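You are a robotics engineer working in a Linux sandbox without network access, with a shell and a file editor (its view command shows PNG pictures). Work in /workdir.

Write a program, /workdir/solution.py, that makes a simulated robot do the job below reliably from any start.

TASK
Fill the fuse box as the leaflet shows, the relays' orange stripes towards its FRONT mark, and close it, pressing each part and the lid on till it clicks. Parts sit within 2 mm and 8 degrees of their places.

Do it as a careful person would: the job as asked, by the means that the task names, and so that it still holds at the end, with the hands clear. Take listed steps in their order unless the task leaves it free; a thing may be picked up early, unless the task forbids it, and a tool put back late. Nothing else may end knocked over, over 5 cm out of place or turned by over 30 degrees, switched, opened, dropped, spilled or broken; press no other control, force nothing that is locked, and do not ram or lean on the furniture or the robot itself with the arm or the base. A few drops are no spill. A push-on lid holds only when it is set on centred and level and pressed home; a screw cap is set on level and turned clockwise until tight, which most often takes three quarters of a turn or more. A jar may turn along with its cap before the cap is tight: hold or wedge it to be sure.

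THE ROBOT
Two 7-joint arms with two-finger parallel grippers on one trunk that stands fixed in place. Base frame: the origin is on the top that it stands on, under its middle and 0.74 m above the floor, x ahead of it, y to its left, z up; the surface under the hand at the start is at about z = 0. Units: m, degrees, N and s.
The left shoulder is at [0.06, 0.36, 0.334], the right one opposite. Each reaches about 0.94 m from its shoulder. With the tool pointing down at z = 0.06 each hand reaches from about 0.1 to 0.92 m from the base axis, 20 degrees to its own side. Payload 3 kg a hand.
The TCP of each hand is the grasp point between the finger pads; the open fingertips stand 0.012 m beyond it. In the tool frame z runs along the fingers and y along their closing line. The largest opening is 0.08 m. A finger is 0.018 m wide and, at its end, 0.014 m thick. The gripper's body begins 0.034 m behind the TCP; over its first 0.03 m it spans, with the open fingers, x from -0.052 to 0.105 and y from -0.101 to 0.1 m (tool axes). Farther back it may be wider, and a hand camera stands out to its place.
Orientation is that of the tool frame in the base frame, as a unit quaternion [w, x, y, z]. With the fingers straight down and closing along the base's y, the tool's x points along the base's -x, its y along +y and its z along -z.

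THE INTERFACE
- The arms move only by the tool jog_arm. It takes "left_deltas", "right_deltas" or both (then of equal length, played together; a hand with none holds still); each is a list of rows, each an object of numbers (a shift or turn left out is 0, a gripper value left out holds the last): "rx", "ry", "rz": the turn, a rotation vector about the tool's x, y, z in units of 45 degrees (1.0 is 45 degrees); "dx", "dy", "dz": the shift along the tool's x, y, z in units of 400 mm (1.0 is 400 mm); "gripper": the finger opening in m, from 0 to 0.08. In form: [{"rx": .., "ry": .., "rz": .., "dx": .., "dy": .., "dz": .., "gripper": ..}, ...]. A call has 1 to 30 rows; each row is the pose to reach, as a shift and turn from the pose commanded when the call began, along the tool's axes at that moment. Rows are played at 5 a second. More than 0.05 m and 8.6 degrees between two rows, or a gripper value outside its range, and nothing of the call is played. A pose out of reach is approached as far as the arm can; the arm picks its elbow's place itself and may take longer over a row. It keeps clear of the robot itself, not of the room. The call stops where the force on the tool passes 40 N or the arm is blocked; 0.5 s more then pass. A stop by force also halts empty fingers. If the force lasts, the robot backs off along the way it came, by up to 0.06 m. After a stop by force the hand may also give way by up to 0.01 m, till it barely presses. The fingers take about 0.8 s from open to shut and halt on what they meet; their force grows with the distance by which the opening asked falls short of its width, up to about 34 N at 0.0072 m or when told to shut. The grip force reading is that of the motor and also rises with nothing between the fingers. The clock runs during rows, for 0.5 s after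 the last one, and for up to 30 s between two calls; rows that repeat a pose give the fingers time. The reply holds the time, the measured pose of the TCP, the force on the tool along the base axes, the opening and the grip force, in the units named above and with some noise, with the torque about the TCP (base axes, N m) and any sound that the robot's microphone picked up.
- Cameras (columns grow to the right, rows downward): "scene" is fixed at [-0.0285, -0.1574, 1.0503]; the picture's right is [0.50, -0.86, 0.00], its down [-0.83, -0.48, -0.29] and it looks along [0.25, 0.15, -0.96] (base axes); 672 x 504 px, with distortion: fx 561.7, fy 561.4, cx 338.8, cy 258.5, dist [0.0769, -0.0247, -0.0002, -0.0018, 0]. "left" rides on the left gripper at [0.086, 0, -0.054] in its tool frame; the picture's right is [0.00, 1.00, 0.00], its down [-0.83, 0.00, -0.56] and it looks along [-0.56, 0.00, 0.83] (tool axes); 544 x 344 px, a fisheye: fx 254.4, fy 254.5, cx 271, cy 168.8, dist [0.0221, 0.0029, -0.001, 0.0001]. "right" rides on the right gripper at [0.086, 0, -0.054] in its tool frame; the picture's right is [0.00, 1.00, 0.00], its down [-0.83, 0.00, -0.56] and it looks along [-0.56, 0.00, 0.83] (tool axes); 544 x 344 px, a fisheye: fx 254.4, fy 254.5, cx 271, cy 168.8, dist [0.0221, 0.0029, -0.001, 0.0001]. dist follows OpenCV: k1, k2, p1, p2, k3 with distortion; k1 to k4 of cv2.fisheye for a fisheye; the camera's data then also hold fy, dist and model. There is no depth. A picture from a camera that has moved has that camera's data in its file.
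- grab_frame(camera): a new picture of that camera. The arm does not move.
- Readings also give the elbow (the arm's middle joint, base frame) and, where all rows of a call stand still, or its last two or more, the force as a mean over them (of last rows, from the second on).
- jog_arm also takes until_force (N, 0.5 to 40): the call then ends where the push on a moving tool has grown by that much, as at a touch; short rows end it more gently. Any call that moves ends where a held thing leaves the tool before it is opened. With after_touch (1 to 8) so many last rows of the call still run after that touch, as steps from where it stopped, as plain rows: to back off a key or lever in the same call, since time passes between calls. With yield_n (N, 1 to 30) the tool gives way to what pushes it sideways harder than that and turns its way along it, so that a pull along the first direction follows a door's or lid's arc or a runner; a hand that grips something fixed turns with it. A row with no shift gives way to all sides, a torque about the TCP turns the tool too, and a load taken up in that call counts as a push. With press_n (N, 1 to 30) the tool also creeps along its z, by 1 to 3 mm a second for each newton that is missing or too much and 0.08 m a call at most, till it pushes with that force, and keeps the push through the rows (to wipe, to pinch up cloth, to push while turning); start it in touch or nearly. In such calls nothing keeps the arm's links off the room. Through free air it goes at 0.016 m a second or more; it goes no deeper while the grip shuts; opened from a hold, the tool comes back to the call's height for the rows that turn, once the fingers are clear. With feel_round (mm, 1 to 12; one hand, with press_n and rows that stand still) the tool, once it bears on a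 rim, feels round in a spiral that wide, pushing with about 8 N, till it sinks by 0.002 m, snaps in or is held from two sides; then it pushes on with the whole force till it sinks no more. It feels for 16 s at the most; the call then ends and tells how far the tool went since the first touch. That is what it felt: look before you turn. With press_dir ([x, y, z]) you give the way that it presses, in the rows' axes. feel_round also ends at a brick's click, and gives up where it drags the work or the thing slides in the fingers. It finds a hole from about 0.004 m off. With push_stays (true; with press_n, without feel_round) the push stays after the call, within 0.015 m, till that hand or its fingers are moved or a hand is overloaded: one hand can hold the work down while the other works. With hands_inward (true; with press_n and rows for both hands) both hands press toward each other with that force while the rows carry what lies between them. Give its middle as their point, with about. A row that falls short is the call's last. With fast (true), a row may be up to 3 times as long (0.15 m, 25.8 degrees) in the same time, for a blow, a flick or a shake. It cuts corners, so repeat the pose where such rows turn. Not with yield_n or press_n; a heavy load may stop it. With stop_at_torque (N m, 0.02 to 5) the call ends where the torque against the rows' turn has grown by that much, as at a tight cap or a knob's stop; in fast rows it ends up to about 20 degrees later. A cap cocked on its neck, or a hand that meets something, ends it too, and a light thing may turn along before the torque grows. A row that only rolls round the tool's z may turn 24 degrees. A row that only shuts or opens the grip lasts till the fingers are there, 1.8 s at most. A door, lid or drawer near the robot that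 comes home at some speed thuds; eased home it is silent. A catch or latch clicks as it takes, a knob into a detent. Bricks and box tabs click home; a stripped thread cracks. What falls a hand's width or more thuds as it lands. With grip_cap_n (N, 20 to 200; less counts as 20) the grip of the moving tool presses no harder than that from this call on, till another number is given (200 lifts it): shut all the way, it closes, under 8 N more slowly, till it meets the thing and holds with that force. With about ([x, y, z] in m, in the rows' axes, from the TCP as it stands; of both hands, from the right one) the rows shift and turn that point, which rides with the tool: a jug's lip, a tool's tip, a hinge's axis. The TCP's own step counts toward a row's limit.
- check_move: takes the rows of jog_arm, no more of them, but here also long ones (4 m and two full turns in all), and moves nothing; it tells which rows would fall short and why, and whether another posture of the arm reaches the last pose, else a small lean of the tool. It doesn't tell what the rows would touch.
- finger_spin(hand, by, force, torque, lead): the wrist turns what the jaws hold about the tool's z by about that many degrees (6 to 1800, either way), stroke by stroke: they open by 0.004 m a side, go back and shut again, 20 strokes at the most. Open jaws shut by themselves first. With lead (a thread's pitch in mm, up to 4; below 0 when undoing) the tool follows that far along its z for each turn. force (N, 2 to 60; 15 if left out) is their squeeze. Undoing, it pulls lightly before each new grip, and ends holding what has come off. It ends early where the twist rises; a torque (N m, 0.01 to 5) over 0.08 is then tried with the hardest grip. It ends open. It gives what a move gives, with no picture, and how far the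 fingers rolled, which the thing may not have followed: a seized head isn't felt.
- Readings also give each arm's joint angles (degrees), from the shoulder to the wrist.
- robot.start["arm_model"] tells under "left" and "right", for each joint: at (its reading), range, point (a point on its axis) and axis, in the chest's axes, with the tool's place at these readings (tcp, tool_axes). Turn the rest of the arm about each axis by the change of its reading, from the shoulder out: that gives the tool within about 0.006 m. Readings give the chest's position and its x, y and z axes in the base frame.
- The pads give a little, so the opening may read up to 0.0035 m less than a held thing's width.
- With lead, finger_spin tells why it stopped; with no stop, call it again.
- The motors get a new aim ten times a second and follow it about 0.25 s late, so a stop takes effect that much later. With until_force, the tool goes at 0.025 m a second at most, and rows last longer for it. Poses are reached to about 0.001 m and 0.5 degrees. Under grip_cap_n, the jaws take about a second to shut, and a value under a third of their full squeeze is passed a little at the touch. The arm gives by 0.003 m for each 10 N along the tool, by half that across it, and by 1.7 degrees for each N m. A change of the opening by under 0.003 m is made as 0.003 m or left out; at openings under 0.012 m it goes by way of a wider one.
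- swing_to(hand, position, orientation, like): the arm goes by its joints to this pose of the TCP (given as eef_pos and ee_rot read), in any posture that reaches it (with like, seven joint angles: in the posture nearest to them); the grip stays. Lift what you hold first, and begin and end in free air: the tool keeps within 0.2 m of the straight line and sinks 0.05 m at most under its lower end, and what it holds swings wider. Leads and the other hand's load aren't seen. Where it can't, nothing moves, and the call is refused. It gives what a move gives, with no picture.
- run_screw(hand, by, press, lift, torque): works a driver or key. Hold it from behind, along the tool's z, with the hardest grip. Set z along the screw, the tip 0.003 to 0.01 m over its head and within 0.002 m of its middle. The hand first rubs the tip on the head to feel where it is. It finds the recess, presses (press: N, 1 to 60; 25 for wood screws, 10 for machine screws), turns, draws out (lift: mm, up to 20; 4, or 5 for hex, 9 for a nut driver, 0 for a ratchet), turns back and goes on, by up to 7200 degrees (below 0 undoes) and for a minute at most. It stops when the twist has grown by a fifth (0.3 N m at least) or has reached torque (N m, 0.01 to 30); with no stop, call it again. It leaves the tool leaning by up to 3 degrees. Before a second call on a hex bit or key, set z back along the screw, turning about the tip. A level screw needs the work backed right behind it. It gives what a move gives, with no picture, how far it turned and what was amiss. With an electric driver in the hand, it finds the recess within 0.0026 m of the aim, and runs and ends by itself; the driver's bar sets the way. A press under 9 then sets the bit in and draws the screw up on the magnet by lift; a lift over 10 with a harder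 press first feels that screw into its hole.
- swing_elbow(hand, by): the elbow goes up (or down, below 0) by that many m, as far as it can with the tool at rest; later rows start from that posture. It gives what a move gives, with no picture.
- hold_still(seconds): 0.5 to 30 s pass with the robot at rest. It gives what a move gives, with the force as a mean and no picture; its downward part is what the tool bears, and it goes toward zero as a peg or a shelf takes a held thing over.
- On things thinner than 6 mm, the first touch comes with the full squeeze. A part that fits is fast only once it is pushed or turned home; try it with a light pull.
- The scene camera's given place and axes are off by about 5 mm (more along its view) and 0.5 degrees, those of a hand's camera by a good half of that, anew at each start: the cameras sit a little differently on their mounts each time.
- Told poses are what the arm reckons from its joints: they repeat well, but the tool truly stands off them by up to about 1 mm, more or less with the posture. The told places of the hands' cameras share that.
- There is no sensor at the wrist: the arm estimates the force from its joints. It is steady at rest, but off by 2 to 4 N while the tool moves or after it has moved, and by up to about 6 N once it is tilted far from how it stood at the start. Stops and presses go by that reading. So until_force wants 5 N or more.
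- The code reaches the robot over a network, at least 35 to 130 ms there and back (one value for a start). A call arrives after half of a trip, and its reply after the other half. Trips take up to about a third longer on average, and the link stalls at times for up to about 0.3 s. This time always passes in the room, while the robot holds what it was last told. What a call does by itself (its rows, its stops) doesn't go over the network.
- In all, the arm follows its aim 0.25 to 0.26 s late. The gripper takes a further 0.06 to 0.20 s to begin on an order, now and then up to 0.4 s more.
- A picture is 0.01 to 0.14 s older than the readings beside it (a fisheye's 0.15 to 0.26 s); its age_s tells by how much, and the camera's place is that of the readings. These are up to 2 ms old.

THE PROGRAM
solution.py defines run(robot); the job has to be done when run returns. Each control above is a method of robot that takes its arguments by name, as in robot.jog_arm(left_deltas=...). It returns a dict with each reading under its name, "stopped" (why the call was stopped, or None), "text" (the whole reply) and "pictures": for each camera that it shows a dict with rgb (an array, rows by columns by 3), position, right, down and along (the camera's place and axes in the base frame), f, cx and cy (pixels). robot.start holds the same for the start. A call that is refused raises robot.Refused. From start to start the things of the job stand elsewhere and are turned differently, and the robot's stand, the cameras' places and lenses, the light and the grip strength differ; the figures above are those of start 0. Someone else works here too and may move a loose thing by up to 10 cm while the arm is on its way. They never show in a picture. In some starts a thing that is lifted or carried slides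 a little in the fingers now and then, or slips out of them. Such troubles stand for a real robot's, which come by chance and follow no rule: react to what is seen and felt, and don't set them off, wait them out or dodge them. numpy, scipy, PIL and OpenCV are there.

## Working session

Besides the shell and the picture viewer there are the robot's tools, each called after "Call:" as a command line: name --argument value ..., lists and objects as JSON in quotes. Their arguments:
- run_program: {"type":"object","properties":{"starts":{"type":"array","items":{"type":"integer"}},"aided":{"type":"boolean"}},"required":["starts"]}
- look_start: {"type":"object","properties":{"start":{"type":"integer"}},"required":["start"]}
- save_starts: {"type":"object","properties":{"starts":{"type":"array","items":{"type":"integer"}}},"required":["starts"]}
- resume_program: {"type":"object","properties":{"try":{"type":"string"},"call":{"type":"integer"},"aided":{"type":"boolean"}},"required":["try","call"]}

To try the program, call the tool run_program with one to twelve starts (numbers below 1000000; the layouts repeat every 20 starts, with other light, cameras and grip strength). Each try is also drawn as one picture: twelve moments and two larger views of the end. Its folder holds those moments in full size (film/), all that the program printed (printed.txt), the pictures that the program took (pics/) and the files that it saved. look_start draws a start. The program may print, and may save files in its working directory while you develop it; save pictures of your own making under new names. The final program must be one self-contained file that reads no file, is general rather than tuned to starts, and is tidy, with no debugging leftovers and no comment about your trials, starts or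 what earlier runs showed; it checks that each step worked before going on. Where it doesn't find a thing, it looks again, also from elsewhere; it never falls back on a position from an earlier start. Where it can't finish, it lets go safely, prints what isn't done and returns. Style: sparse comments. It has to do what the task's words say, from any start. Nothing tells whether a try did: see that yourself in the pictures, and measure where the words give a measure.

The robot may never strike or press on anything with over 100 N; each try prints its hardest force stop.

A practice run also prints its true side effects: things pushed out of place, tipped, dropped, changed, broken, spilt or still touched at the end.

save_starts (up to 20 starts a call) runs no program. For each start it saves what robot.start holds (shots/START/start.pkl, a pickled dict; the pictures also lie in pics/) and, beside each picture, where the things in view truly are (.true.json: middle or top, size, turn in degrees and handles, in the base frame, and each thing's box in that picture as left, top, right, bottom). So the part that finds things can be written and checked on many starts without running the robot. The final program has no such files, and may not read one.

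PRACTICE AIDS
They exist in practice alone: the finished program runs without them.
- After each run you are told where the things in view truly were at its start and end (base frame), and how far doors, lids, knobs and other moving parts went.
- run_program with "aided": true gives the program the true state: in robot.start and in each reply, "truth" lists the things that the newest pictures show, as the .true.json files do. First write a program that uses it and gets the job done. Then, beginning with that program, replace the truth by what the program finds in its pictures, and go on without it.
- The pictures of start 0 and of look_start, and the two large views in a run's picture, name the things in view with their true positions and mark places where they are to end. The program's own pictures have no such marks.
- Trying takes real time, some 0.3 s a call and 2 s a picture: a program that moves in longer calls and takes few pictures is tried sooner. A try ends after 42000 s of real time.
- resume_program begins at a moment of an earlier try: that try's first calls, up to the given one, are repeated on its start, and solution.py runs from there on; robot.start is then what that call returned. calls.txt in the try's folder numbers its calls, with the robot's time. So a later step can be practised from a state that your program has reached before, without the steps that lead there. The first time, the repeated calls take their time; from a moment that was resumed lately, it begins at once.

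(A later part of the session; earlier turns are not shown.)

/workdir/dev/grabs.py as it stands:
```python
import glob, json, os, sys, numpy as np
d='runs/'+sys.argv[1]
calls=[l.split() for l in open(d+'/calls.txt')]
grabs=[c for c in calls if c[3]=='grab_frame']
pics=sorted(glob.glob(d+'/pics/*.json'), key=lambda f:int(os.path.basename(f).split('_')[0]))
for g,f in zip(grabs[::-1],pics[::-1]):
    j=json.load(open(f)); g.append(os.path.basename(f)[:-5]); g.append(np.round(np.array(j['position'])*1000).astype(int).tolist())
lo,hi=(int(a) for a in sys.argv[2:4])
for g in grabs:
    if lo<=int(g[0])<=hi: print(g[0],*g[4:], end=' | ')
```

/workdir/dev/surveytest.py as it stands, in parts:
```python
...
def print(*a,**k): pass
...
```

Call:
run_program --starts '[552,540,541,544,546,548,549,553,555,550]'

```text
start 552: the program ran to its end; ended at 1526 s after 834 calls; force stops 2, the hardest at 40 N; side effects: none; picture: runs/056_start552/film.png
truly, at the start (base frame, m): black cube relay middle [0.347, 0.225, 0.031], turned -90.0 degrees; grey cube relay middle [0.417, 0.225, 0.031], turned -90.0 degrees; black cube relay middle [0.277, 0.225, 0.031], turned -90.0 degrees; blue micro relay middle [0.417, 0.158, 0.031], turned -90.0 degrees; white micro relay middle [0.277, 0.158, 0.031], turned -90.0 degrees; blue micro relay middle [0.347, 0.158, 0.031], turned -90.0 degrees; green cartridge fuse middle [0.482, -0.192, 0.023], turned -90.0 degrees; pink cartridge fuse middle [0.432, -0.17, 0.023], turned -90.0 degrees; yellow cartridge fuse middle [0.482, -0.238, 0.023], turned -90.0 degrees; blue cartridge fuse middle [0.432, -0.26, 0.023], turned -90.0 degrees; red cartridge fuse middle [0.432, -0.215, 0.023], turned -90.0 degrees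; red blade fuse middle [0.352, -0.198, 0.023], turned -90.0 degrees; blue blade fuse middle [0.291, -0.216, 0.015], turned 180.0 degrees; orange blade fuse middle [0.352, -0.27, 0.023], turned -90.0 degrees; yellow blade fuse middle [0.303, -0.161, 0.015], turned 160.0 degrees; red blade fuse middle [0.277, -0.27, 0.023], turned -90.0 degrees
truly, at the end (base frame, m): black cube relay middle [0.347, -0.012, 0.045], turned -90.0 degrees; grey cube relay middle [0.347, 0.032, 0.045], turned -90.0 degrees; black cube relay middle [0.347, 0.076, 0.045], turned -90.0 degrees; blue micro relay middle [0.347, -0.104, 0.045], turned -90.0 degrees; white micro relay middle [0.347, -0.076, 0.045], turned -90.0 degrees; blue micro relay middle [0.347, -0.048, 0.045], turned -89.0 degrees; green cartridge fuse middle [0.306, 0.076, 0.052], turned -90.0 degrees; pink cartridge fuse middle [0.306, 0.033, 0.052], turned -90.0 degrees; yellow cartridge fuse middle [0.306, -0.01, 0.052], turned -90.0 degrees; blue cartridge fuse middle [0.306, -0.054, 0.052], turned -89.0 degrees; red cartridge fuse middle [0.306, -0.097, 0.052], turned -90.0 degrees; red blade fuse middle [0.268, 0.084, 0.049], turned -90.0 degrees; blue blade fuse middle [0.269, -0.105, 0.049], turned 90.0 degrees; orange blade fuse middle [0.268, 0.03, 0.049], turned -90.0 degrees; yellow blade fuse middle [0.269, 0.003, 0.049], turned 90.0 degrees; red blade fuse middle [0.269, -0.024, 0.049], turned -90.0 degrees

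start 540: the program ran to its end; ended at 1593 s after 880 calls; force stops 0; side effects: none; picture: runs/056_start540/film.png
truly, at the start (base frame, m): black cube relay middle [0.297, 0.225, 0.031], turned -90.0 degrees; grey cube relay middle [0.367, 0.225, 0.031], turned -90.0 degrees; black cube relay middle [0.227, 0.225, 0.031], turned -90.0 degrees; blue micro relay middle [0.367, 0.158, 0.031], turned -90.0 degrees; white micro relay middle [0.227, 0.158, 0.031], turned -90.0 degrees; blue micro relay middle [0.297, 0.158, 0.031], turned -90.0 degrees; green cartridge fuse middle [0.414, -0.212, 0.018], turned -162.0 degrees; pink cartridge fuse middle [0.382, -0.17, 0.023], turned -90.0 degrees; yellow cartridge fuse middle [0.432, -0.238, 0.023], turned -90.0 degrees; blue cartridge fuse middle [0.382, -0.26, 0.023], turned -90.0 degrees; red cartridge fuse middle [0.396, -0.234, 0.018], turned -63.0 degrees; red blade fuse middle [0.302, -0.198, 0.023], turned -90.0 degrees; orange blade fuse middle [0.302, -0.27, 0.023], turned -90.0 degrees; yellow blade fuse middle [0.227, -0.162, 0.023], turned -90.0 degrees; green blade fuse middle [0.302, -0.162, 0.023], turned -90.0 degrees; blue blade fuse middle [0.327, -0.246, 0.015], turned 136.0 degrees
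truly, at the end (base frame, m): black cube relay middle [0.298, -0.013, 0.045], turned -90.0 degrees; grey cube relay middle [0.297, 0.031, 0.045], turned -90.0 degrees; black cube relay middle [0.297, 0.075, 0.045], turned -90.0 degrees; blue micro relay middle [0.298, -0.105, 0.045], turned -90.0 degrees; white micro relay middle [0.298, -0.077, 0.045], turned -90.0 degrees; blue micro relay middle [0.298, -0.049, 0.045], turned -90.0 degrees; green cartridge fuse middle [0.256, 0.076, 0.052], turned 90.0 degrees; pink cartridge fuse middle [0.256, 0.033, 0.052], turned -90.0 degrees; yellow cartridge fuse middle [0.257, -0.011, 0.052], turned -90.0 degrees; blue cartridge fuse middle [0.257, -0.054, 0.052], turned -90.0 degrees; red cartridge fuse middle [0.257, -0.097, 0.052], turned 90.0 degrees; red blade fuse middle [0.219, 0.084, 0.049], turned -90.0 degrees; blue blade fuse middle [0.218, 0.057, 0.049], turned -90.0 degrees; orange blade fuse middle [0.219, 0.03, 0.049], turned -90.0 degrees; yellow blade fuse middle [0.219, 0.003, 0.049], turned -90.0 degrees; red blade fuse middle [0.219, -0.024, 0.049], turned -90.0 degrees

start 541: the program ran to its end; ended at 2159 s after 1088 calls; force stops 2, the hardest at 40 N; side effects: none; picture: runs/056_start541/film.png
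truly, at the start (base frame, m): black cube relay middle [0.297, 0.225, 0.031], turned -90.0 degrees; grey cube relay middle [0.367, 0.225, 0.031], turned -90.0 degrees; black cube relay middle [0.227, 0.225, 0.031], turned -90.0 degrees; blue micro relay middle [0.388, 0.186, 0.02], turned -52.0 degrees; white micro relay middle [0.227, 0.158, 0.031], turned -90.0 degrees; blue micro relay middle [0.297, 0.158, 0.031], turned -90.0 degrees; green cartridge fuse middle [0.432, -0.192, 0.023], turned -90.0 degrees; pink cartridge fuse middle [0.382, -0.17, 0.023], turned -90.0 degrees; yellow cartridge fuse middle [0.432, -0.238, 0.023], turned -90.0 degrees; blue cartridge fuse middle [0.382, -0.26, 0.023], turned -90.0 degrees; red cartridge fuse middle [0.382, -0.215, 0.023], turned -90.0 degrees; red blade fuse middle [0.302, -0.198, 0.023], turned -90.0 degrees; blue blade fuse middle [0.227, -0.234, 0.023], turned -90.0 degrees; orange blade fuse middle [0.302, -0.27, 0.023], turned -90.0 degrees; yellow blade fuse middle [0.254, -0.162, 0.015], turned -148.0 degrees; red blade fuse middle [0.227, -0.27, 0.023], turned -90.0 degrees
truly, at the end (base frame, m): black cube relay middle [0.297, -0.013, 0.045], turned -90.0 degrees; grey cube relay middle [0.297, 0.031, 0.045], turned -90.0 degrees; black cube relay middle [0.297, 0.075, 0.045], turned -90.0 degrees; blue micro relay middle [0.297, -0.105, 0.045], turned -90.0 degrees; white micro relay middle [0.297, -0.077, 0.045], turned -90.0 degrees; blue micro relay middle [0.297, -0.049, 0.045], turned -90.0 degrees; green cartridge fuse middle [0.256, 0.076, 0.052], turned -90.0 degrees; pink cartridge fuse middle [0.256, 0.033, 0.052], turned -90.0 degrees; yellow cartridge fuse middle [0.256, -0.011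, 0.052], turned -90.0 degrees; blue cartridge fuse middle [0.256, -0.054, 0.052], turned -90.0 degrees; red cartridge fuse middle [0.256, -0.097, 0.052], turned -90.0 degrees; red blade fuse middle [0.218, 0.084, 0.049], turned -90.0 degrees; blue blade fuse middle [0.218, -0.105, 0.049], turned -90.0 degrees; orange blade fuse middle [0.218, 0.03, 0.049], turned -90.0 degrees; yellow blade fuse middle [0.218, 0.003, 0.049], turned 90.0 degrees; red blade fuse middle [0.218, -0.024, 0.049], turned -90.0 degrees
Setback: no free way for the left hand.
Setback: a part slipped out of the fingers.
Setback: the fingers did not close on the black cube relay.
Setback: the fingers did not close on the blue micro relay.

start 544: the program ran to its end; ended at 1127 s after 670 calls; force stops 2, the hardest at 50 N; side effects: none; picture: runs/056_start544/film.png
truly, at the start (base frame, m): black cube relay middle [0.347, 0.175, 0.031], turned -90.0 degrees; grey cube relay middle [0.417, 0.175, 0.031], turned -90.0 degrees; black cube relay middle [0.277, 0.175, 0.031], turned -90.0 degrees; blue micro relay middle [0.417, 0.108, 0.031], turned -90.0 degrees; white micro relay middle [0.277, 0.108, 0.031], turned -90.0 degrees; blue micro relay middle [0.347, 0.108, 0.031], turned -90.0 degrees; green cartridge fuse middle [0.464, -0.227, 0.018], turned -32.0 degrees; pink cartridge fuse middle [0.432, -0.22, 0.023], turned -90.0 degrees; yellow cartridge fuse middle [0.482, -0.288, 0.023], turned -90.0 degrees; blue cartridge fuse middle [0.432, -0.31, 0.023], turned -90.0 degrees; red cartridge fuse middle [0.432, -0.265, 0.023], turned -90.0 degrees; red blade fuse middle [0.352, -0.248, 0.023], turned -90.0 degrees; blue blade fuse middle [0.277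, -0.284, 0.023], turned -90.0 degrees; orange blade fuse middle [0.352, -0.32, 0.023], turned -90.0 degrees; yellow blade fuse middle [0.277, -0.212, 0.023], turned -90.0 degrees; red blade fuse middle [0.277, -0.32, 0.023], turned -90.0 degrees
truly, at the end (base frame, m): black cube relay middle [0.348, -0.062, 0.045], turned -90.0 degrees; grey cube relay middle [0.348, -0.018, 0.045], turned -90.0 degrees; black cube relay middle [0.348, 0.026, 0.045], turned -90.0 degrees; blue micro relay middle [0.348, -0.154, 0.045], turned -90.0 degrees; white micro relay middle [0.348, -0.126, 0.045], turned -90.0 degrees; blue micro relay middle [0.348, -0.098, 0.045], turned -90.0 degrees; green cartridge fuse middle [0.307, 0.026, 0.052], turned 91.0 degrees; pink cartridge fuse middle [0.307, -0.017, 0.052], turned -90.0 degrees; yellow cartridge fuse middle [0.307, -0.06, 0.052], turned -90.0 degrees; blue cartridge fuse middle [0.307, -0.104, 0.052], turned -90.0 degrees; red cartridge fuse middle [0.307, -0.147, 0.052], turned -90.0 degrees; red blade fuse middle [0.269, 0.034, 0.049], turned -90.0 degrees; blue blade fuse middle [0.27, -0.155, 0.049], turned -90.0 degrees; orange blade fuse middle [0.269, -0.02, 0.049], turned -90.0 degrees; yellow blade fuse middle [0.269, -0.047, 0.049], turned -90.0 degrees; red blade fuse middle [0.269, -0.074, 0.049], turned -90.0 degrees

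start 546: the program ran to its end; ended at 1206 s after 681 calls; force stops 0; side effects: none; picture: runs/056_start546/film.png
truly, at the start (base frame, m): black cube relay middle [0.347, 0.225, 0.031], turned -90.0 degrees; grey cube relay middle [0.417, 0.225, 0.031], turned -90.0 degrees; black cube relay middle [0.277, 0.225, 0.031], turned -90.0 degrees; blue micro relay middle [0.417, 0.158, 0.031], turned -90.0 degrees; white micro relay middle [0.277, 0.158, 0.031], turned -90.0 degrees; blue micro relay middle [0.347, 0.158, 0.031], turned -90.0 degrees; green cartridge fuse middle [0.482, -0.192, 0.023], turned -90.0 degrees; pink cartridge fuse middle [0.432, -0.17, 0.023], turned -90.0 degrees; yellow cartridge fuse middle [0.482, -0.238, 0.023], turned -90.0 degrees; blue cartridge fuse middle [0.432, -0.26, 0.023], turned -90.0 degrees; red cartridge fuse middle [0.451, -0.208, 0.018], turned 0.0 degrees; red blade fuse middle [0.352, -0.198, 0.023], turned -90.0 degrees; blue blade fuse middle [0.277, -0.234, 0.023], turned -90.0 degrees; orange blade fuse middle [0.352, -0.27, 0.023], turned -90.0 degrees; yellow blade fuse middle [0.277, -0.162, 0.023], turned -90.0 degrees; red blade fuse middle [0.277, -0.27, 0.023], turned -90.0 degrees
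truly, at the end (base frame, m): black cube relay middle [0.347, -0.012, 0.045], turned -90.0 degrees; grey cube relay middle [0.347, 0.032, 0.045], turned -90.0 degrees; black cube relay middle [0.347, 0.076, 0.045], turned -90.0 degrees; blue micro relay middle [0.346, -0.104, 0.045], turned -91.0 degrees; white micro relay middle [0.347, -0.076, 0.045], turned -91.0 degrees; blue micro relay middle [0.347, -0.048, 0.045], turned -90.0 degrees; green cartridge fuse middle [0.306, 0.076, 0.052], turned -91.0 degrees; pink cartridge fuse middle [0.306, 0.033, 0.052], turned -90.0 degrees; yellow cartridge fuse middle [0.306, -0.01, 0.052], turned -90.0 degrees; blue cartridge fuse middle [0.306, -0.053, 0.052], turned -91.0 degrees; red cartridge fuse middle [0.305, -0.097, 0.052], turned 90.0 degrees; red blade fuse middle [0.268, 0.084, 0.049], turned -90.0 degrees; blue blade fuse middle [0.268, -0.105, 0.049], turned -90.0 degrees; orange blade fuse middle [0.268, 0.03, 0.049], turned -90.0 degrees; yellow blade fuse middle [0.268, 0.003, 0.049], turned -90.0 degrees; red blade fuse middle [0.268, -0.024, 0.049], turned -90.0 degrees

start 548: the program ran to its end; ended at 1597 s after 883 calls; force stops 2, the hardest at 40 N; side effects: none; picture: runs/056_start548/film.png
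truly, at the start (base frame, m): black cube relay middle [0.297, 0.225, 0.031], turned -90.0 degrees; grey cube relay middle [0.367, 0.225, 0.031], turned -90.0 degrees; black cube relay middle [0.227, 0.225, 0.031], turned -90.0 degrees; blue micro relay middle [0.367, 0.158, 0.031], turned -90.0 degrees; white micro relay middle [0.227, 0.158, 0.031], turned -90.0 degrees; blue micro relay middle [0.297, 0.158, 0.031], turned -90.0 degrees; green cartridge fuse middle [0.432, -0.192, 0.023], turned -90.0 degrees; pink cartridge fuse middle [0.382, -0.17, 0.023], turned -90.0 degrees; yellow cartridge fuse middle [0.432, -0.238, 0.023], turned -90.0 degrees; blue cartridge fuse middle [0.382, -0.26, 0.023], turned -90.0 degrees; red cartridge fuse middle [0.382, -0.215, 0.023], turned -90.0 degrees; red blade fuse middle [0.302, -0.198, 0.023], turned -90.0 degrees; blue blade fuse middle [0.239, -0.253, 0.015], turned -8.0 degrees; orange blade fuse middle [0.302, -0.27, 0.023], turned -90.0 degrees; yellow blade fuse middle [0.227, -0.162, 0.023], turned -90.0 degrees; red blade fuse middle [0.227, -0.27, 0.023], turned -90.0 degrees
truly, at the end (base frame, m): black cube relay middle [0.296, -0.011, 0.045], turned -90.0 degrees; grey cube relay middle [0.296, 0.033, 0.045], turned -90.0 degrees; black cube relay middle [0.296, 0.077, 0.045], turned -91.0 degrees; blue micro relay middle [0.296, -0.103, 0.045], turned -91.0 degrees; white micro relay middle [0.296, -0.075, 0.045], turned -90.0 degrees; blue micro relay middle [0.296, -0.047, 0.045], turned -90.0 degrees; green cartridge fuse middle [0.255, 0.077, 0.052], turned -90.0 degrees; pink cartridge fuse middle [0.255, 0.034, 0.052], turned -90.0 degrees; yellow cartridge fuse middle [0.255, -0.009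, 0.052], turned -90.0 degrees; blue cartridge fuse middle [0.255, -0.052, 0.052], turned -90.0 degrees; red cartridge fuse middle [0.255, -0.096, 0.052], turned -90.0 degrees; red blade fuse middle [0.217, 0.086, 0.049], turned -90.0 degrees; blue blade fuse middle [0.217, -0.103, 0.049], turned -90.0 degrees; orange blade fuse middle [0.217, 0.032, 0.049], turned -90.0 degrees; yellow blade fuse middle [0.217, 0.005, 0.049], turned -90.0 degrees; red blade fuse middle [0.217, -0.022, 0.049], turned -90.0 degrees
Setback: the blue blade fuse is not where it was seen.
Setback: the fingers did not close on the blue blade fuse.

start 549: the program ran to its end; ended at 1213 s after 694 calls; force stops 3, the hardest at 47 N; side effects: none; picture: runs/056_start549/film.png
truly, at the start (base frame, m): black cube relay middle [0.297, 0.225, 0.031], turned -90.0 degrees; grey cube relay middle [0.367, 0.225, 0.031], turned -90.0 degrees; black cube relay middle [0.227, 0.225, 0.031], turned -90.0 degrees; blue micro relay middle [0.367, 0.158, 0.031], turned -90.0 degrees; white micro relay middle [0.227, 0.158, 0.031], turned -90.0 degrees; blue micro relay middle [0.297, 0.158, 0.031], turned -90.0 degrees; green cartridge fuse middle [0.432, -0.192, 0.023], turned -90.0 degrees; pink cartridge fuse middle [0.382, -0.17, 0.023], turned -90.0 degrees; yellow cartridge fuse middle [0.432, -0.238, 0.023], turned -90.0 degrees; blue cartridge fuse middle [0.382, -0.26, 0.023], turned -90.0 degrees; red cartridge fuse middle [0.382, -0.215, 0.023], turned -90.0 degrees; red blade fuse middle [0.302, -0.198, 0.023], turned -90.0 degrees; blue blade fuse middle [0.227, -0.234, 0.023], turned -90.0 degrees; orange blade fuse middle [0.332, -0.294, 0.009],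 turned -93.0 degrees; yellow blade fuse middle [0.227, -0.162, 0.023], turned -90.0 degrees; red blade fuse middle [0.227, -0.27, 0.023], turned -90.0 degrees
truly, at the end (base frame, m): black cube relay middle [0.297, -0.013, 0.045], turned -90.0 degrees; grey cube relay middle [0.297, 0.031, 0.045], turned -90.0 degrees; black cube relay middle [0.297, 0.075, 0.045], turned -90.0 degrees; blue micro relay middle [0.297, -0.105, 0.045], turned -90.0 degrees; white micro relay middle [0.297, -0.077, 0.045], turned -90.0 degrees; blue micro relay middle [0.297, -0.049, 0.045], turned -90.0 degrees; green cartridge fuse middle [0.256, 0.076, 0.052], turned -90.0 degrees; pink cartridge fuse middle [0.256, 0.032, 0.052], turned -91.0 degrees; yellow cartridge fuse middle [0.256, -0.011, 0.052], turned -90.0 degrees; blue cartridge fuse middle [0.256, -0.054, 0.052], turned -90.0 degrees; red cartridge fuse middle [0.256, -0.097, 0.052], turned -91.0 degrees; red blade fuse middle [0.218, 0.084, 0.049], turned -90.0 degrees; blue blade fuse middle [0.218, -0.105, 0.049], turned -90.0 degrees; orange blade fuse middle [0.218, 0.03, 0.049], turned 90.0 degrees; yellow blade fuse middle [0.218, 0.003, 0.049], turned -90.0 degrees; red blade fuse middle [0.218, -0.024, 0.049], turned -90.0 degrees

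start 553: the program ran to its end; ended at 1283 s after 745 calls; force stops 1, the hardest at 49 N; side effects: none; picture: runs/056_start553/film.png
truly, at the start (base frame, m): black cube relay middle [0.297, 0.225, 0.031], turned -90.0 degrees; grey cube relay middle [0.367, 0.225, 0.031], turned -90.0 degrees; black cube relay middle [0.227, 0.225, 0.031], turned -90.0 degrees; blue micro relay middle [0.367, 0.158, 0.031], turned -90.0 degrees; white micro relay middle [0.227, 0.158, 0.031], turned -90.0 degrees; blue micro relay middle [0.297, 0.158, 0.031], turned -90.0 degrees; green cartridge fuse middle [0.432, -0.192, 0.023], turned -90.0 degrees; pink cartridge fuse middle [0.382, -0.17, 0.023], turned -90.0 degrees; yellow cartridge fuse middle [0.432, -0.238, 0.023], turned -90.0 degrees; blue cartridge fuse middle [0.363, -0.254, 0.018], turned -5.0 degrees; red cartridge fuse middle [0.382, -0.215, 0.023], turned -90.0 degrees; red blade fuse middle [0.302, -0.198, 0.023], turned -90.0 degrees; blue blade fuse middle [0.227, -0.234, 0.023], turned -90.0 degrees; orange blade fuse middle [0.302, -0.27, 0.023], turned -90.0 degrees; yellow blade fuse middle [0.199, -0.162, 0.015], turned 149.0 degrees; red blade fuse middle [0.227, -0.27, 0.023], turned -90.0 degrees
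truly, at the end (base frame, m): black cube relay middle [0.296, -0.013, 0.045], turned -90.0 degrees; grey cube relay middle [0.296, 0.031, 0.045], turned -90.0 degrees; black cube relay middle [0.296, 0.075, 0.045], turned -90.0 degrees; blue micro relay middle [0.296, -0.105, 0.045], turned -91.0 degrees; white micro relay middle [0.296, -0.077, 0.045], turned -91.0 degrees; blue micro relay middle [0.296, -0.049, 0.045], turned -90.0 degrees; green cartridge fuse middle [0.255, 0.075, 0.052], turned -90.0 degrees; pink cartridge fuse middle [0.255, 0.032, 0.052], turned -90.0 degrees; yellow cartridge fuse middle [0.255, -0.011, 0.052], turned -91.0 degrees; blue cartridge fuse middle [0.255, -0.054, 0.052], turned 90.0 degrees; red cartridge fuse middle [0.255, -0.097, 0.052], turned -90.0 degrees; red blade fuse middle [0.217, 0.084, 0.049], turned 90.0 degrees; blue blade fuse middle [0.217, -0.105, 0.049], turned -90.0 degrees; orange blade fuse middle [0.217, 0.03, 0.049], turned -90.0 degrees; yellow blade fuse middle [0.218, 0.003, 0.049], turned 90.0 degrees; red blade fuse middle [0.217, -0.024, 0.049], turned -90.0 degrees

start 555: the program ran to its end; ended at 1464 s after 811 calls; force stops 1, the hardest at 47 N; side effects: none; picture: runs/056_start555/film.png
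truly, at the start (base frame, m): black cube relay middle [0.297, 0.225, 0.031], turned -90.0 degrees; grey cube relay middle [0.347, 0.231, 0.031], turned 8.0 degrees; black cube relay middle [0.227, 0.225, 0.031], turned -90.0 degrees; blue micro relay middle [0.367, 0.158, 0.031], turned -90.0 degrees; white micro relay middle [0.227, 0.158, 0.031], turned -90.0 degrees; blue micro relay middle [0.297, 0.158, 0.031], turned -90.0 degrees; green cartridge fuse middle [0.432, -0.192, 0.023], turned -90.0 degrees; pink cartridge fuse middle [0.382, -0.17, 0.023], turned -90.0 degrees; yellow cartridge fuse middle [0.432, -0.238, 0.023], turned -90.0 degrees; blue cartridge fuse middle [0.382, -0.26, 0.023], turned -90.0 degrees; red cartridge fuse middle [0.382, -0.215, 0.023], turned -90.0 degrees; red blade fuse middle [0.302, -0.198, 0.023], turned -90.0 degrees; blue blade fuse middle [0.227, -0.234, 0.023], turned -90.0 degrees; orange blade fuse middle [0.302, -0.27, 0.023], turned -90.0 degrees; yellow blade fuse middle [0.227, -0.162, 0.023], turned -90.0 degrees; red blade fuse middle [0.227, -0.27, 0.023], turned -90.0 degrees
truly, at the end (base frame, m): black cube relay middle [0.297, 0.075, 0.045], turned -90.0 degrees; grey cube relay middle [0.297, 0.031, 0.045], turned -90.0 degrees; black cube relay middle [0.297, -0.013, 0.045], turned -90.0 degrees; blue micro relay middle [0.297, -0.105, 0.045], turned -90.0 degrees; white micro relay middle [0.297, -0.077, 0.045], turned -90.0 degrees; blue micro relay middle [0.297, -0.049, 0.045], turned -90.0 degrees; green cartridge fuse middle [0.256, 0.076, 0.052], turned -90.0 degrees; pink cartridge fuse middle [0.256, 0.032, 0.052], turned -89.0 degrees; yellow cartridge fuse middle [0.256, -0.011,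 0.052], turned -90.0 degrees; blue cartridge fuse middle [0.256, -0.054, 0.052], turned -89.0 degrees; red cartridge fuse middle [0.256, -0.097, 0.052], turned -90.0 degrees; red blade fuse middle [0.218, 0.084, 0.049], turned -90.0 degrees; blue blade fuse middle [0.218, 0.057, 0.049], turned -90.0 degrees; orange blade fuse middle [0.218, 0.03, 0.049], turned -90.0 degrees; yellow blade fuse middle [0.218, 0.003, 0.049], turned -90.0 degrees; red blade fuse middle [0.218, -0.024, 0.049], turned -90.0 degrees
Setback: the right hand was stopped on its way.

start 550: the program ran to its end; ended at 1318 s after 739 calls; force stops 3, the hardest at 52 N; side effects: none; picture: runs/056_start550/film.png
truly, at the start (base frame, m): black cube relay middle [0.347, 0.325, 0.031], turned -90.0 degrees; grey cube relay middle [0.417, 0.325, 0.031], turned -90.0 degrees; black cube relay middle [0.277, 0.325, 0.031], turned -90.0 degrees; blue micro relay middle [0.417, 0.258, 0.031], turned -90.0 degrees; white micro relay middle [0.277, 0.258, 0.031], turned -90.0 degrees; blue micro relay middle [0.347, 0.258, 0.031], turned -90.0 degrees; green cartridge fuse middle [0.482, -0.092, 0.023], turned -90.0 degrees; pink cartridge fuse middle [0.414, -0.052, 0.018], turned -69.0 degrees; yellow cartridge fuse middle [0.482, -0.138, 0.023], turned -90.0 degrees; blue cartridge fuse middle [0.432, -0.16, 0.023], turned -90.0 degrees; red cartridge fuse middle [0.432, -0.115, 0.023], turned -90.0 degrees; red blade fuse middle [0.352, -0.098, 0.023], turned -90.0 degrees; blue blade fuse middle [0.277, -0.134, 0.023], turned -90.0 degrees; orange blade fuse middle [0.352, -0.17, 0.023], turned -90.0 degrees; yellow blade fuse middle [0.277, -0.062, 0.023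], turned -90.0 degrees; red blade fuse middle [0.277, -0.17, 0.023], turned -90.0 degrees
truly, at the end (base frame, m): black cube relay middle [0.347, 0.088, 0.045], turned -89.0 degrees; grey cube relay middle [0.347, 0.132, 0.045], turned -90.0 degrees; black cube relay middle [0.347, 0.176, 0.045], turned -89.0 degrees; blue micro relay middle [0.347, -0.004, 0.045], turned -90.0 degrees; white micro relay middle [0.347, 0.024, 0.045], turned -89.0 degrees; blue micro relay middle [0.347, 0.052, 0.045], turned -90.0 degrees; green cartridge fuse middle [0.306, 0.177, 0.052], turned -90.0 degrees; pink cartridge fuse middle [0.306, 0.133, 0.052], turned 90.0 degrees; yellow cartridge fuse middle [0.306, 0.09, 0.052], turned -90.0 degrees; blue cartridge fuse middle [0.306, 0.047, 0.052], turned -90.0 degrees; red cartridge fuse middle [0.306, 0.004, 0.052], turned -90.0 degrees; red blade fuse middle [0.268, 0.185, 0.049], turned -90.0 degrees; blue blade fuse middle [0.268, -0.004, 0.049], turned -90.0 degrees; orange blade fuse middle [0.269, 0.131, 0.049], turned -90.0 degrees; yellow blade fuse middle [0.268, 0.104, 0.049], turned -90.0 degrees; red blade fuse middle [0.269, 0.077, 0.049], turned -90.0 degrees
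Setback: the black lid is not where it was seen.
```

```bash
cd /workdir && python dev/ends.py 056_start552 056_start540 056_start541 056_start544 056_start546 056_start548 056_start549 056_start553 056_start555 056_start550
```

```text
(no output)
```

View /workdir/ends.png

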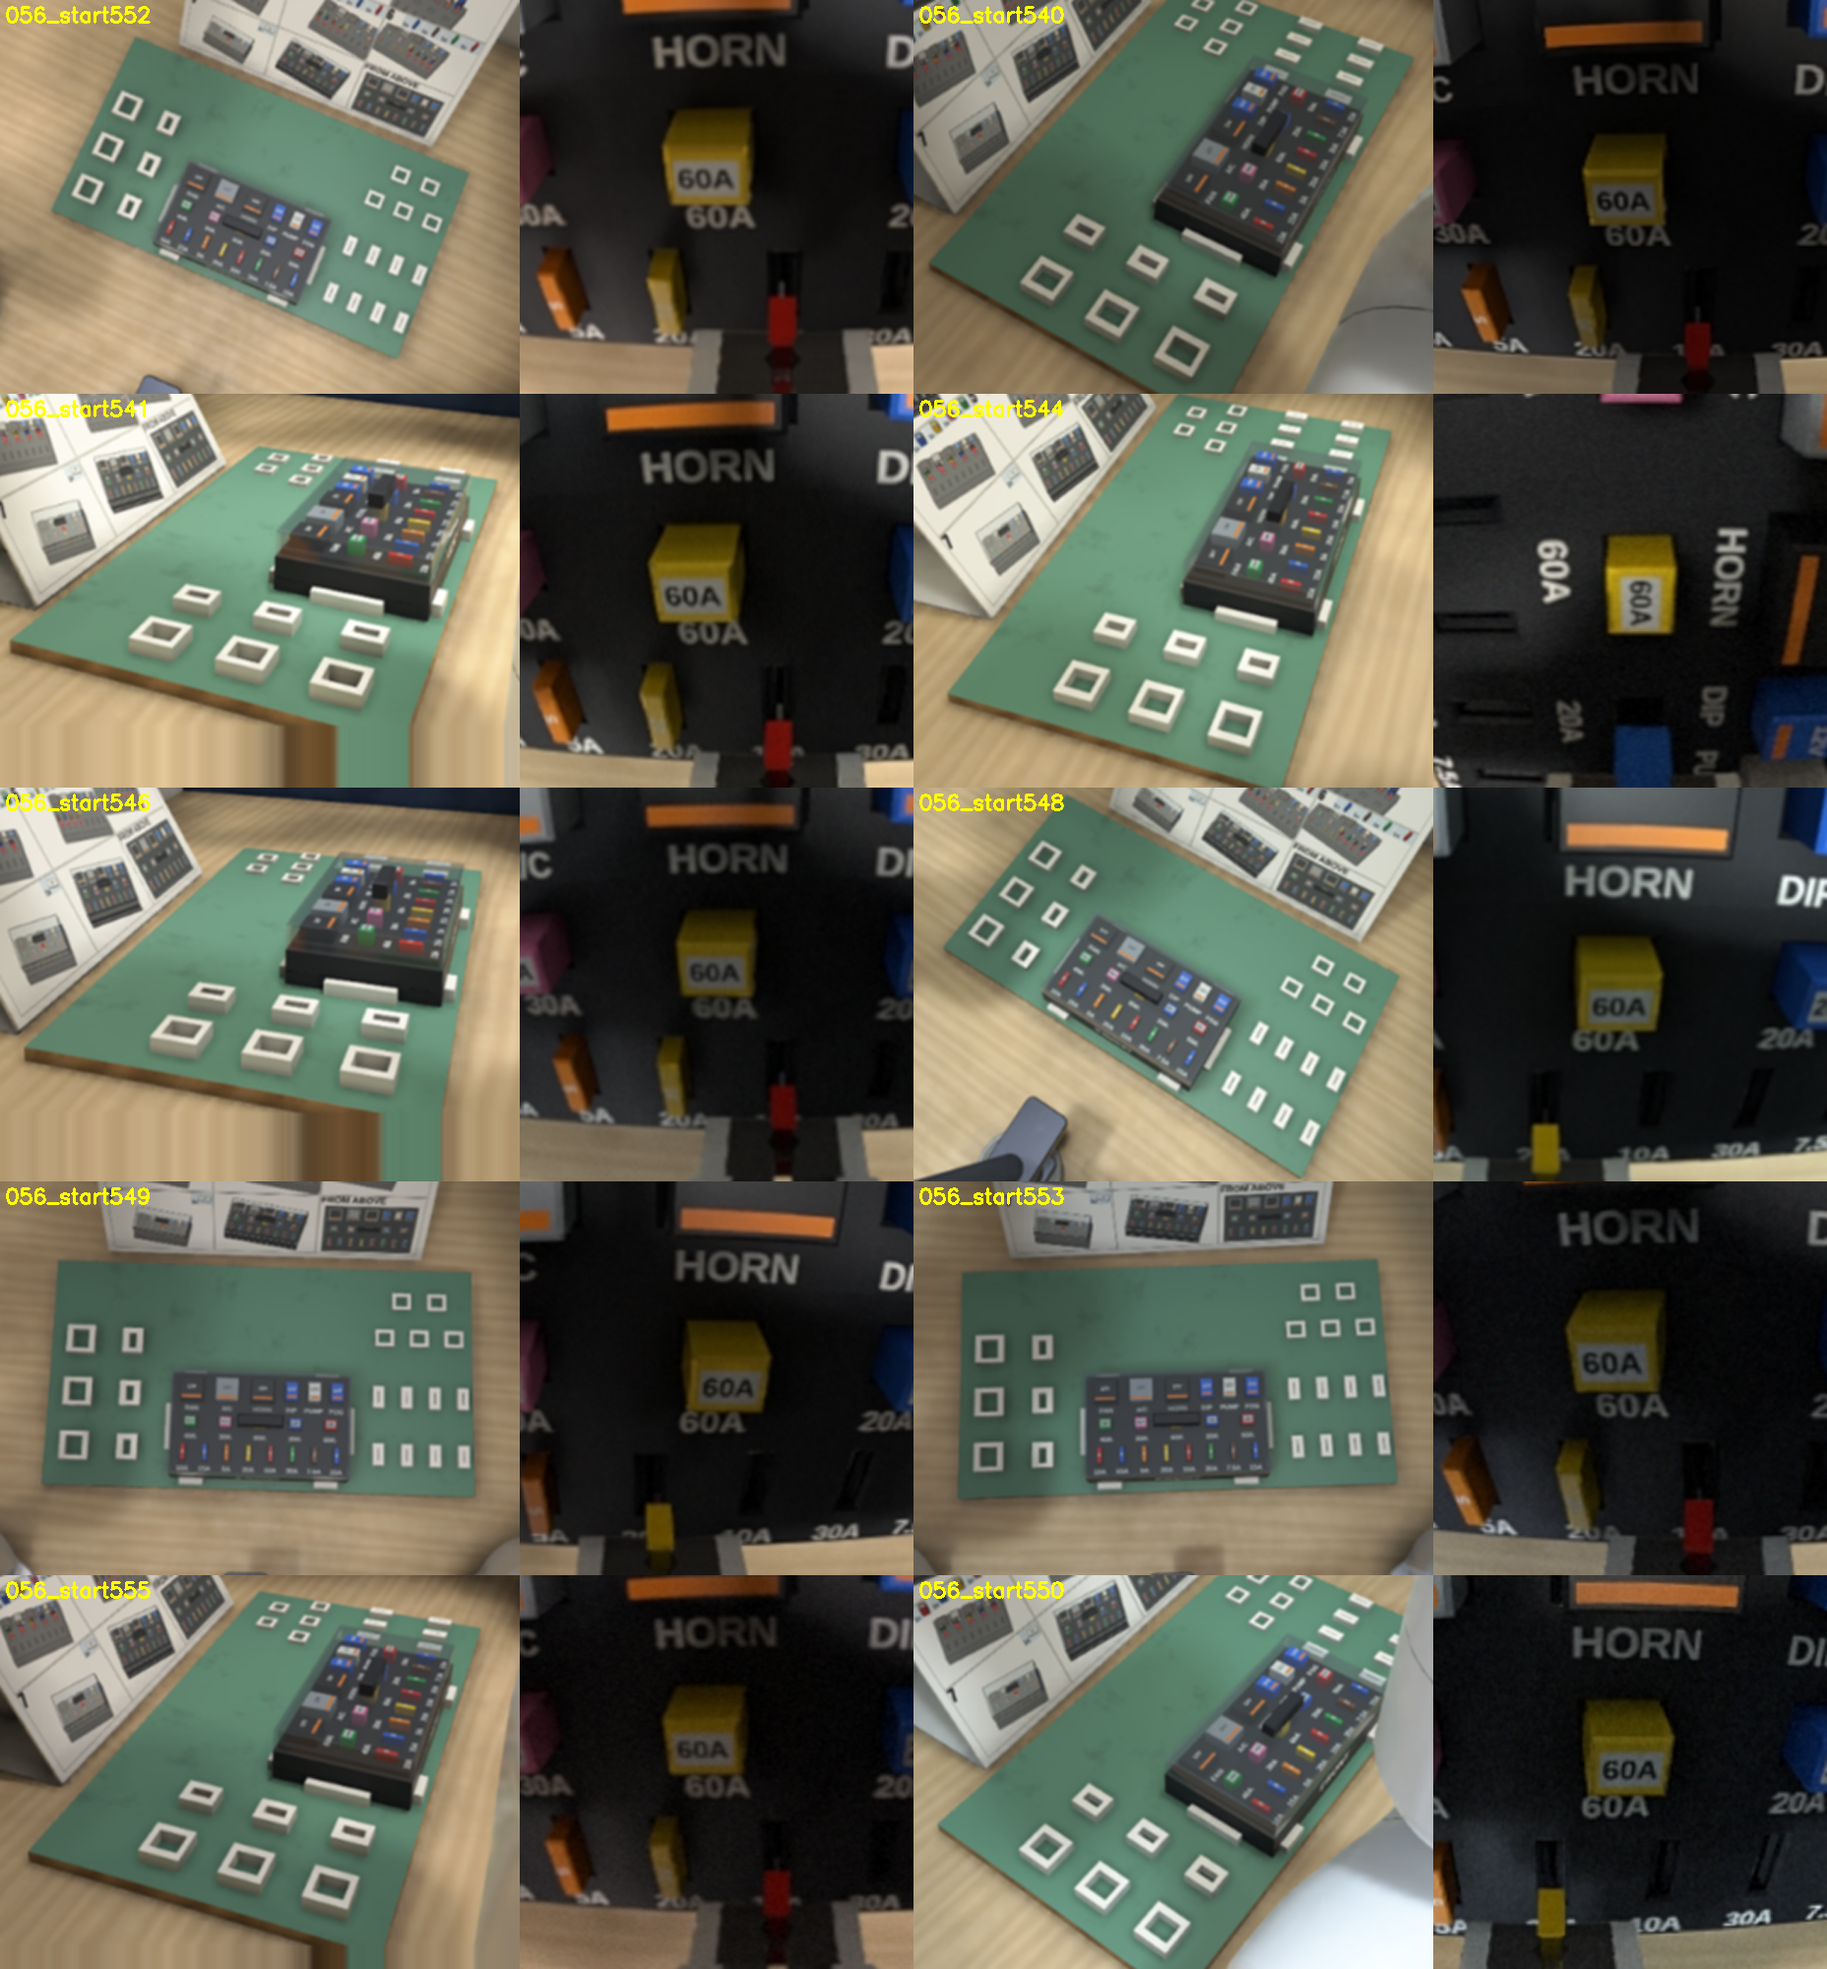

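```bash
cd /workdir && python dev/grabs.py 056_start555 85 330; echo; echo; python dev/grabs.py 056_start550 660 800; echo; echo; python dev/grabs.py 056_start548 85 330
```

```text
87 107_right [297, 103, 174] | 90 110_right [383, 189, 175] | 98 120_left [224, -127, 139] | 101 123_left [230, -92, 111] | 120 145_right [267, 224, 153] | 123 149_right [212, 224, 140] | 133 160_right [210, 75, 153] | 147 175_right [376, 233, 152] | 150 179_right [431, 241, 138] | 160 190_right [297, -55, 151] | 173 204_right [228, 226, 158] | 176 207_right [228, 283, 159] | 187 220_right [295, 56, 174] | 200 234_right [297, 125, 153] | 203 237_right [297, 71, 140] | 212 247_right [297, -136, 152] | 224 260_right [227, 105, 152] | 227 263_right [228, 70, 140] | 236 272_right [296, -164, 150] | 252 289_left [369, 189, 152] | 255 293_left [369, 244, 139] | 264 302_left [299, -19, 153] | 282 321_right [432, -225, 139] | 285 324_right [431, -280, 125] | 294 334_right [256, -12, 139] | 312 353_left [384, -139, 138] | 315 356_left [384, -84, 125] | 325 366_left [255, 118, 139] | 

661 717_left [364, -134, 126] | 671 727_left [356, -4, 137] | 689 746_right [461, 58, 153] | 693 750_right [238, 90, 234] | 696 753_right [374, 90, 174] | 699 756_right [460, 4, 175] | 706 763_left [461, 176, 175] | 709 766_left [548, 90, 175] | 712 769_left [455, 150, 154] | 715 772_left [454, 205, 141] | 724 781_left [306, 175, 154] | 

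87 108_right [298, 104, 174] | 90 111_right [384, 191, 174] | 99 122_left [236, -111, 97] | 102 125_left [236, -142, 85] | 111 135_left [189, -9, 234] | 114 139_left [279, -178, 175] | 117 142_left [100, -194, 175] | 121 147_left [297, -390, 175] | 125 151_left [322, -253, 175] | 129 156_left [235, -111, 95] | 132 159_left [235, -142, 84] | 141 169_left [188, -10, 234] | 144 173_left [258, -167, 174] | 147 176_left [173, -253, 173] | 151 181_left [259, -340, 173] | 155 185_left [345, -254, 173] | 163 194_right [339, 225, 152] | 166 197_right [315, 225, 139] | 176 208_right [383, 76, 153] | 189 222_right [368, 194, 152] | 192 225_right [368, 138, 139] | 201 235_right [299, -56, 150] | 215 250_right [298, 194, 151] | 218 253_right [298, 139, 138] | 227 263_right [300, -98, 154] | 239 276_right [299, 126, 150] | 242 279_right [299, 72, 137] | 251 288_right [300, -135, 152] | 269 307_right [228, 105, 151] | 272 311_right [228, 70, 138] | 281 320_right [301, -161, 152] | 298 338_left [368, 190, 152] | 301 341_left [368, 244, 139] | 310 351_left [298, -17, 152] | 329 371_right [434, -224, 138] | 
```

```bash
cd /workdir && python dev/grabs.py 056_start555 330 900 | tr '|' '\n' | grep -B3 -A6 ", 23[0-9]\]" | tr '\n' '|'; python - <<'E'
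import cv2, numpy as np
fs=['056_start550/pics/746_right','056_start550/pics/769_left','056_start550/pics/772_left','056_start548/pics/125_left','056_start548/pics/159_left','056_start548/pics/173_left']
ims=[cv2.imread('runs/'+f+'.png') for f in fs]
cv2.imwrite('v.png',np.vstack([np.hstack(ims[:3]),np.hstack(ims[3:])]))
E
```

```text
 573 624_left [306, -51, 138] | 593 645_right [399, 175, 138] | 596 648_right [356, 210, 112] | 614 666_right [189, -12, 234] | 617 670_right [430, 136, 174] | 624 677_left [432, 311, 174] | 627 680_left [345, 225, 174] | 630 683_left [518, 225, 174] | 639 692_right [396, 204, 140] | 642 695_right [347, 177, 113] |
```

View /workdir/v.png

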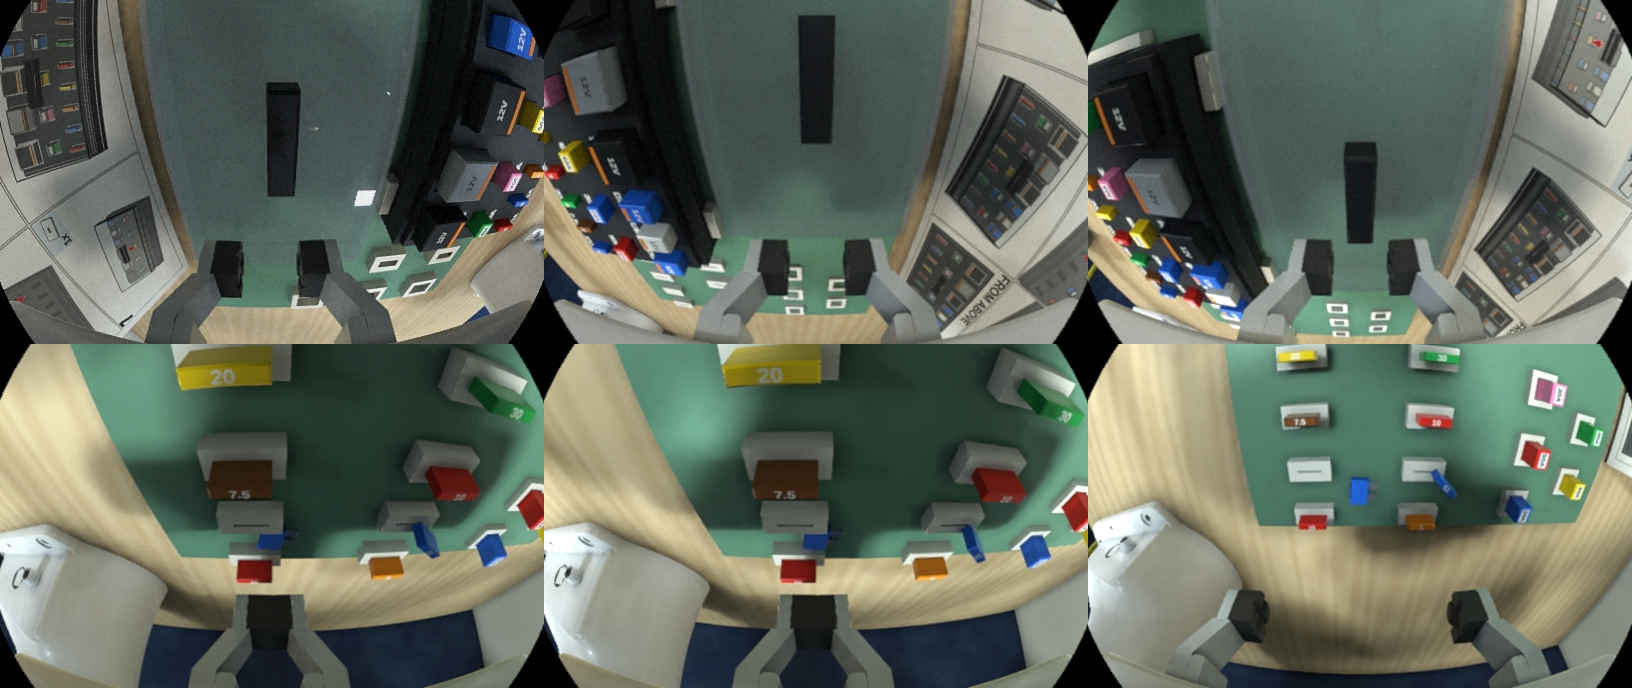

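```bash
cd /workdir && sed -n '596,614p' runs/056_start555/calls.txt | tr '\n' '|'; echo; sed -n '642,660p' runs/056_start555/calls.txt | tr '\n' '|'; echo; python dev/grabs.py 056_start555 640 690; echo; python dev/grabs.py 056_start541 90 560
```

```text
596 1051.7 s grab_frame|597 1054.0 s jog_arm|598 1056.8 s jog_arm|599 1057.9 s jog_arm|600 1060.3 s jog_arm|601 1062.1 s jog_arm|602 1062.2 s check_move|603 1069.0 s jog_arm|604 1070.6 s jog_arm|605 1074.7 s swing_elbow|606 1074.8 s check_move|607 1079.6 s jog_arm|608 1081.6 s jog_arm|609 1084.5 s jog_arm|610 1086.7 s jog_arm|611 1088.5 s jog_arm|612 1088.7 s check_move|613 1091.8 s jog_arm|614 1092.3 s grab_frame|
642 1152.6 s grab_frame|643 1155.2 s jog_arm|644 1158.1 s jog_arm|645 1159.3 s jog_arm|646 1161.7 s jog_arm|647 1163.4 s jog_arm|648 1163.6 s check_move|649 1168.8 s jog_arm|650 1168.9 s check_move|651 1175.1 s jog_arm|652 1177.1 s jog_arm|653 1179.0 s jog_arm|654 1179.5 s grab_frame|655 1181.3 s jog_arm|656 1181.7 s grab_frame|657 1184.8 s jog_arm|658 1187.7 s jog_arm|659 1188.9 s jog_arm|660 1190.1 s jog_arm|
642 695_right [347, 177, 113] | 654 708_left [444, 60, 245] | 656 710_left [478, 63, 198] | 675 729_left [474, 224, 93] | 681 736_left [304, -79, 138] | 
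90 112_right [382, 192, 175] | 106 130_left [190, -10, 235] | 109 133_left [258, -74, 174] | 113 138_left [172, -161, 175] | 117 143_left [258, -247, 174] | 121 147_left [344, -160, 174] | 125 152_left [258, -129, 140] | 128 155_left [257, -74, 116] | 137 165_left [188, -10, 233] | 140 169_left [264, -78, 174] | 143 172_left [179, -165, 174] | 147 176_left [265, -251, 174] | 150 180_left [350, -164, 173] | 154 185_left [289, -146, 138] | 157 188_left [334, -114, 112] | 172 205_left [319, -111, 139] | 175 208_left [332, -58, 112] | 194 229_right [336, 228, 152] | 197 232_right [311, 228, 139] | 207 242_right [379, 78, 153] | 220 256_right [364, 195, 151] | 223 259_right [364, 141, 138] | 232 269_right [295, -52, 153] | 245 283_right [294, 196, 152] | 248 286_right [294, 141, 139] | 261 300_left [189, -10, 234] | 269 308_right [295, 313, 176] | 273 313_right [209, 227, 176] | 276 316_right [296, 141, 176] | 280 320_right [381, 226, 174] | 284 325_right [291, 198, 144] | 287 328_right [296, 139, 140] | 300 342_left [399, 107, 212] | 303 345_left [363, 126, 170] | 327 370_left [189, -11, 234] | 330 373_left [430, -64, 174] | 338 382_right [342, -149, 173] | 341 385_right [429, -234, 174] | 344 388_right [515, -148, 173] | 348 393_right [406, -187, 138] | 351 396_right [380, -236, 118] | 363 408_left [437, 56, 258] | 365 410_left [453, 4, 277] | 384 430_left [504, -192, 106] | 391 437_left [296, 72, 153] | 408 455_right [295, 128, 153] | 411 458_right [296, 74, 141] | 421 469_right [295, -131, 155] | 434 482_right [224, 108, 152] | 437 485_right [224, 73, 139] | 446 494_right [296, -160, 153] | 462 512_right [397, 204, 139] | 465 515_right [431, 246, 115] | 481 531_right [368, 183, 139] | 484 534_right [313, 191, 114] | 498 549_left [407, 101, 224] | 500 551_left [374, 127, 184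] | 523 575_left [189, -10, 234] | 526 578_left [430, -63, 174] | 533 585_right [343, -149, 174] | 536 588_right [430, -234, 174] | 539 591_right [515, -148, 174] | 543 595_right [423, -173, 140] | 546 599_right [433, -228, 118] | 558 611_left [408, 100, 223] | 560 613_left [375, 126, 184] | 
```

```bash
cd /workdir && cat > solution.py <<'E'
def run(robot):
    print("\n".join(l for l in robot.start['text'].split("\n") if l.startswith(("right", "stop"))))
    robot.grab_frame(camera="scene")
E
grep -B4 -A3 "forearm" runs/050_start496/log.txt | cut -c1-130
```

```text
held [-15.83  -0.     6.92] [-0.   90.06  0.  ]
  912 1792s r jog9 p[473.8 267.5  39.9] r[ 0.  -0.2 44.6] F[-2  0  2] w4.2 J[ 44  61  18  70 -21  52  21]  
CHECK 52 hand_over call 912
  913 1794s r jog6 p[474.2 267.4  91.8] r[ 0.   0.2 44.6] F[ 0 -1 -1] w4.2 J[ 43  56  20  71 -19  56  21]  
  915 1798s r jog16 p[353.4 -73.2 199.8] r[ 44.3 -20.1  79.5] F[ 2 -1 -3] w4.2 J[-78  32 108 160  34  23 -84] stopped in row 16 (r
Setback: the right hand was stopped on its way.
  916 1799s r jog5 p[352.8 -73.3 200.4] r[ 44.3 -20.1  79.5] F[ 2 -1 -3] w4.2 J[-78  32 108 160  34  23 -84] stopped in row 2 (rig
  917 1802s r swi0 p[352.8 -73.  200.5] r[ 44.4 -20.2  79.6] F[ 2 -1 -3] w4.2 J[ -95   17  128  157   58   35 -101]  
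  919 1808s r jog21 p[479.4 266.6  91.4] r[ 0.  -0.1 90.2] F[0 0 0] w4.2 J[-91 -70 124  68  57  69 -56]  
  920 1810s r jog7 p[479.5 266.6  40. ] r[ 0.  -0.1 90.2] F[-2  1  2] w4.2 J[-92 -75 126  66  59  65 -56]  
```

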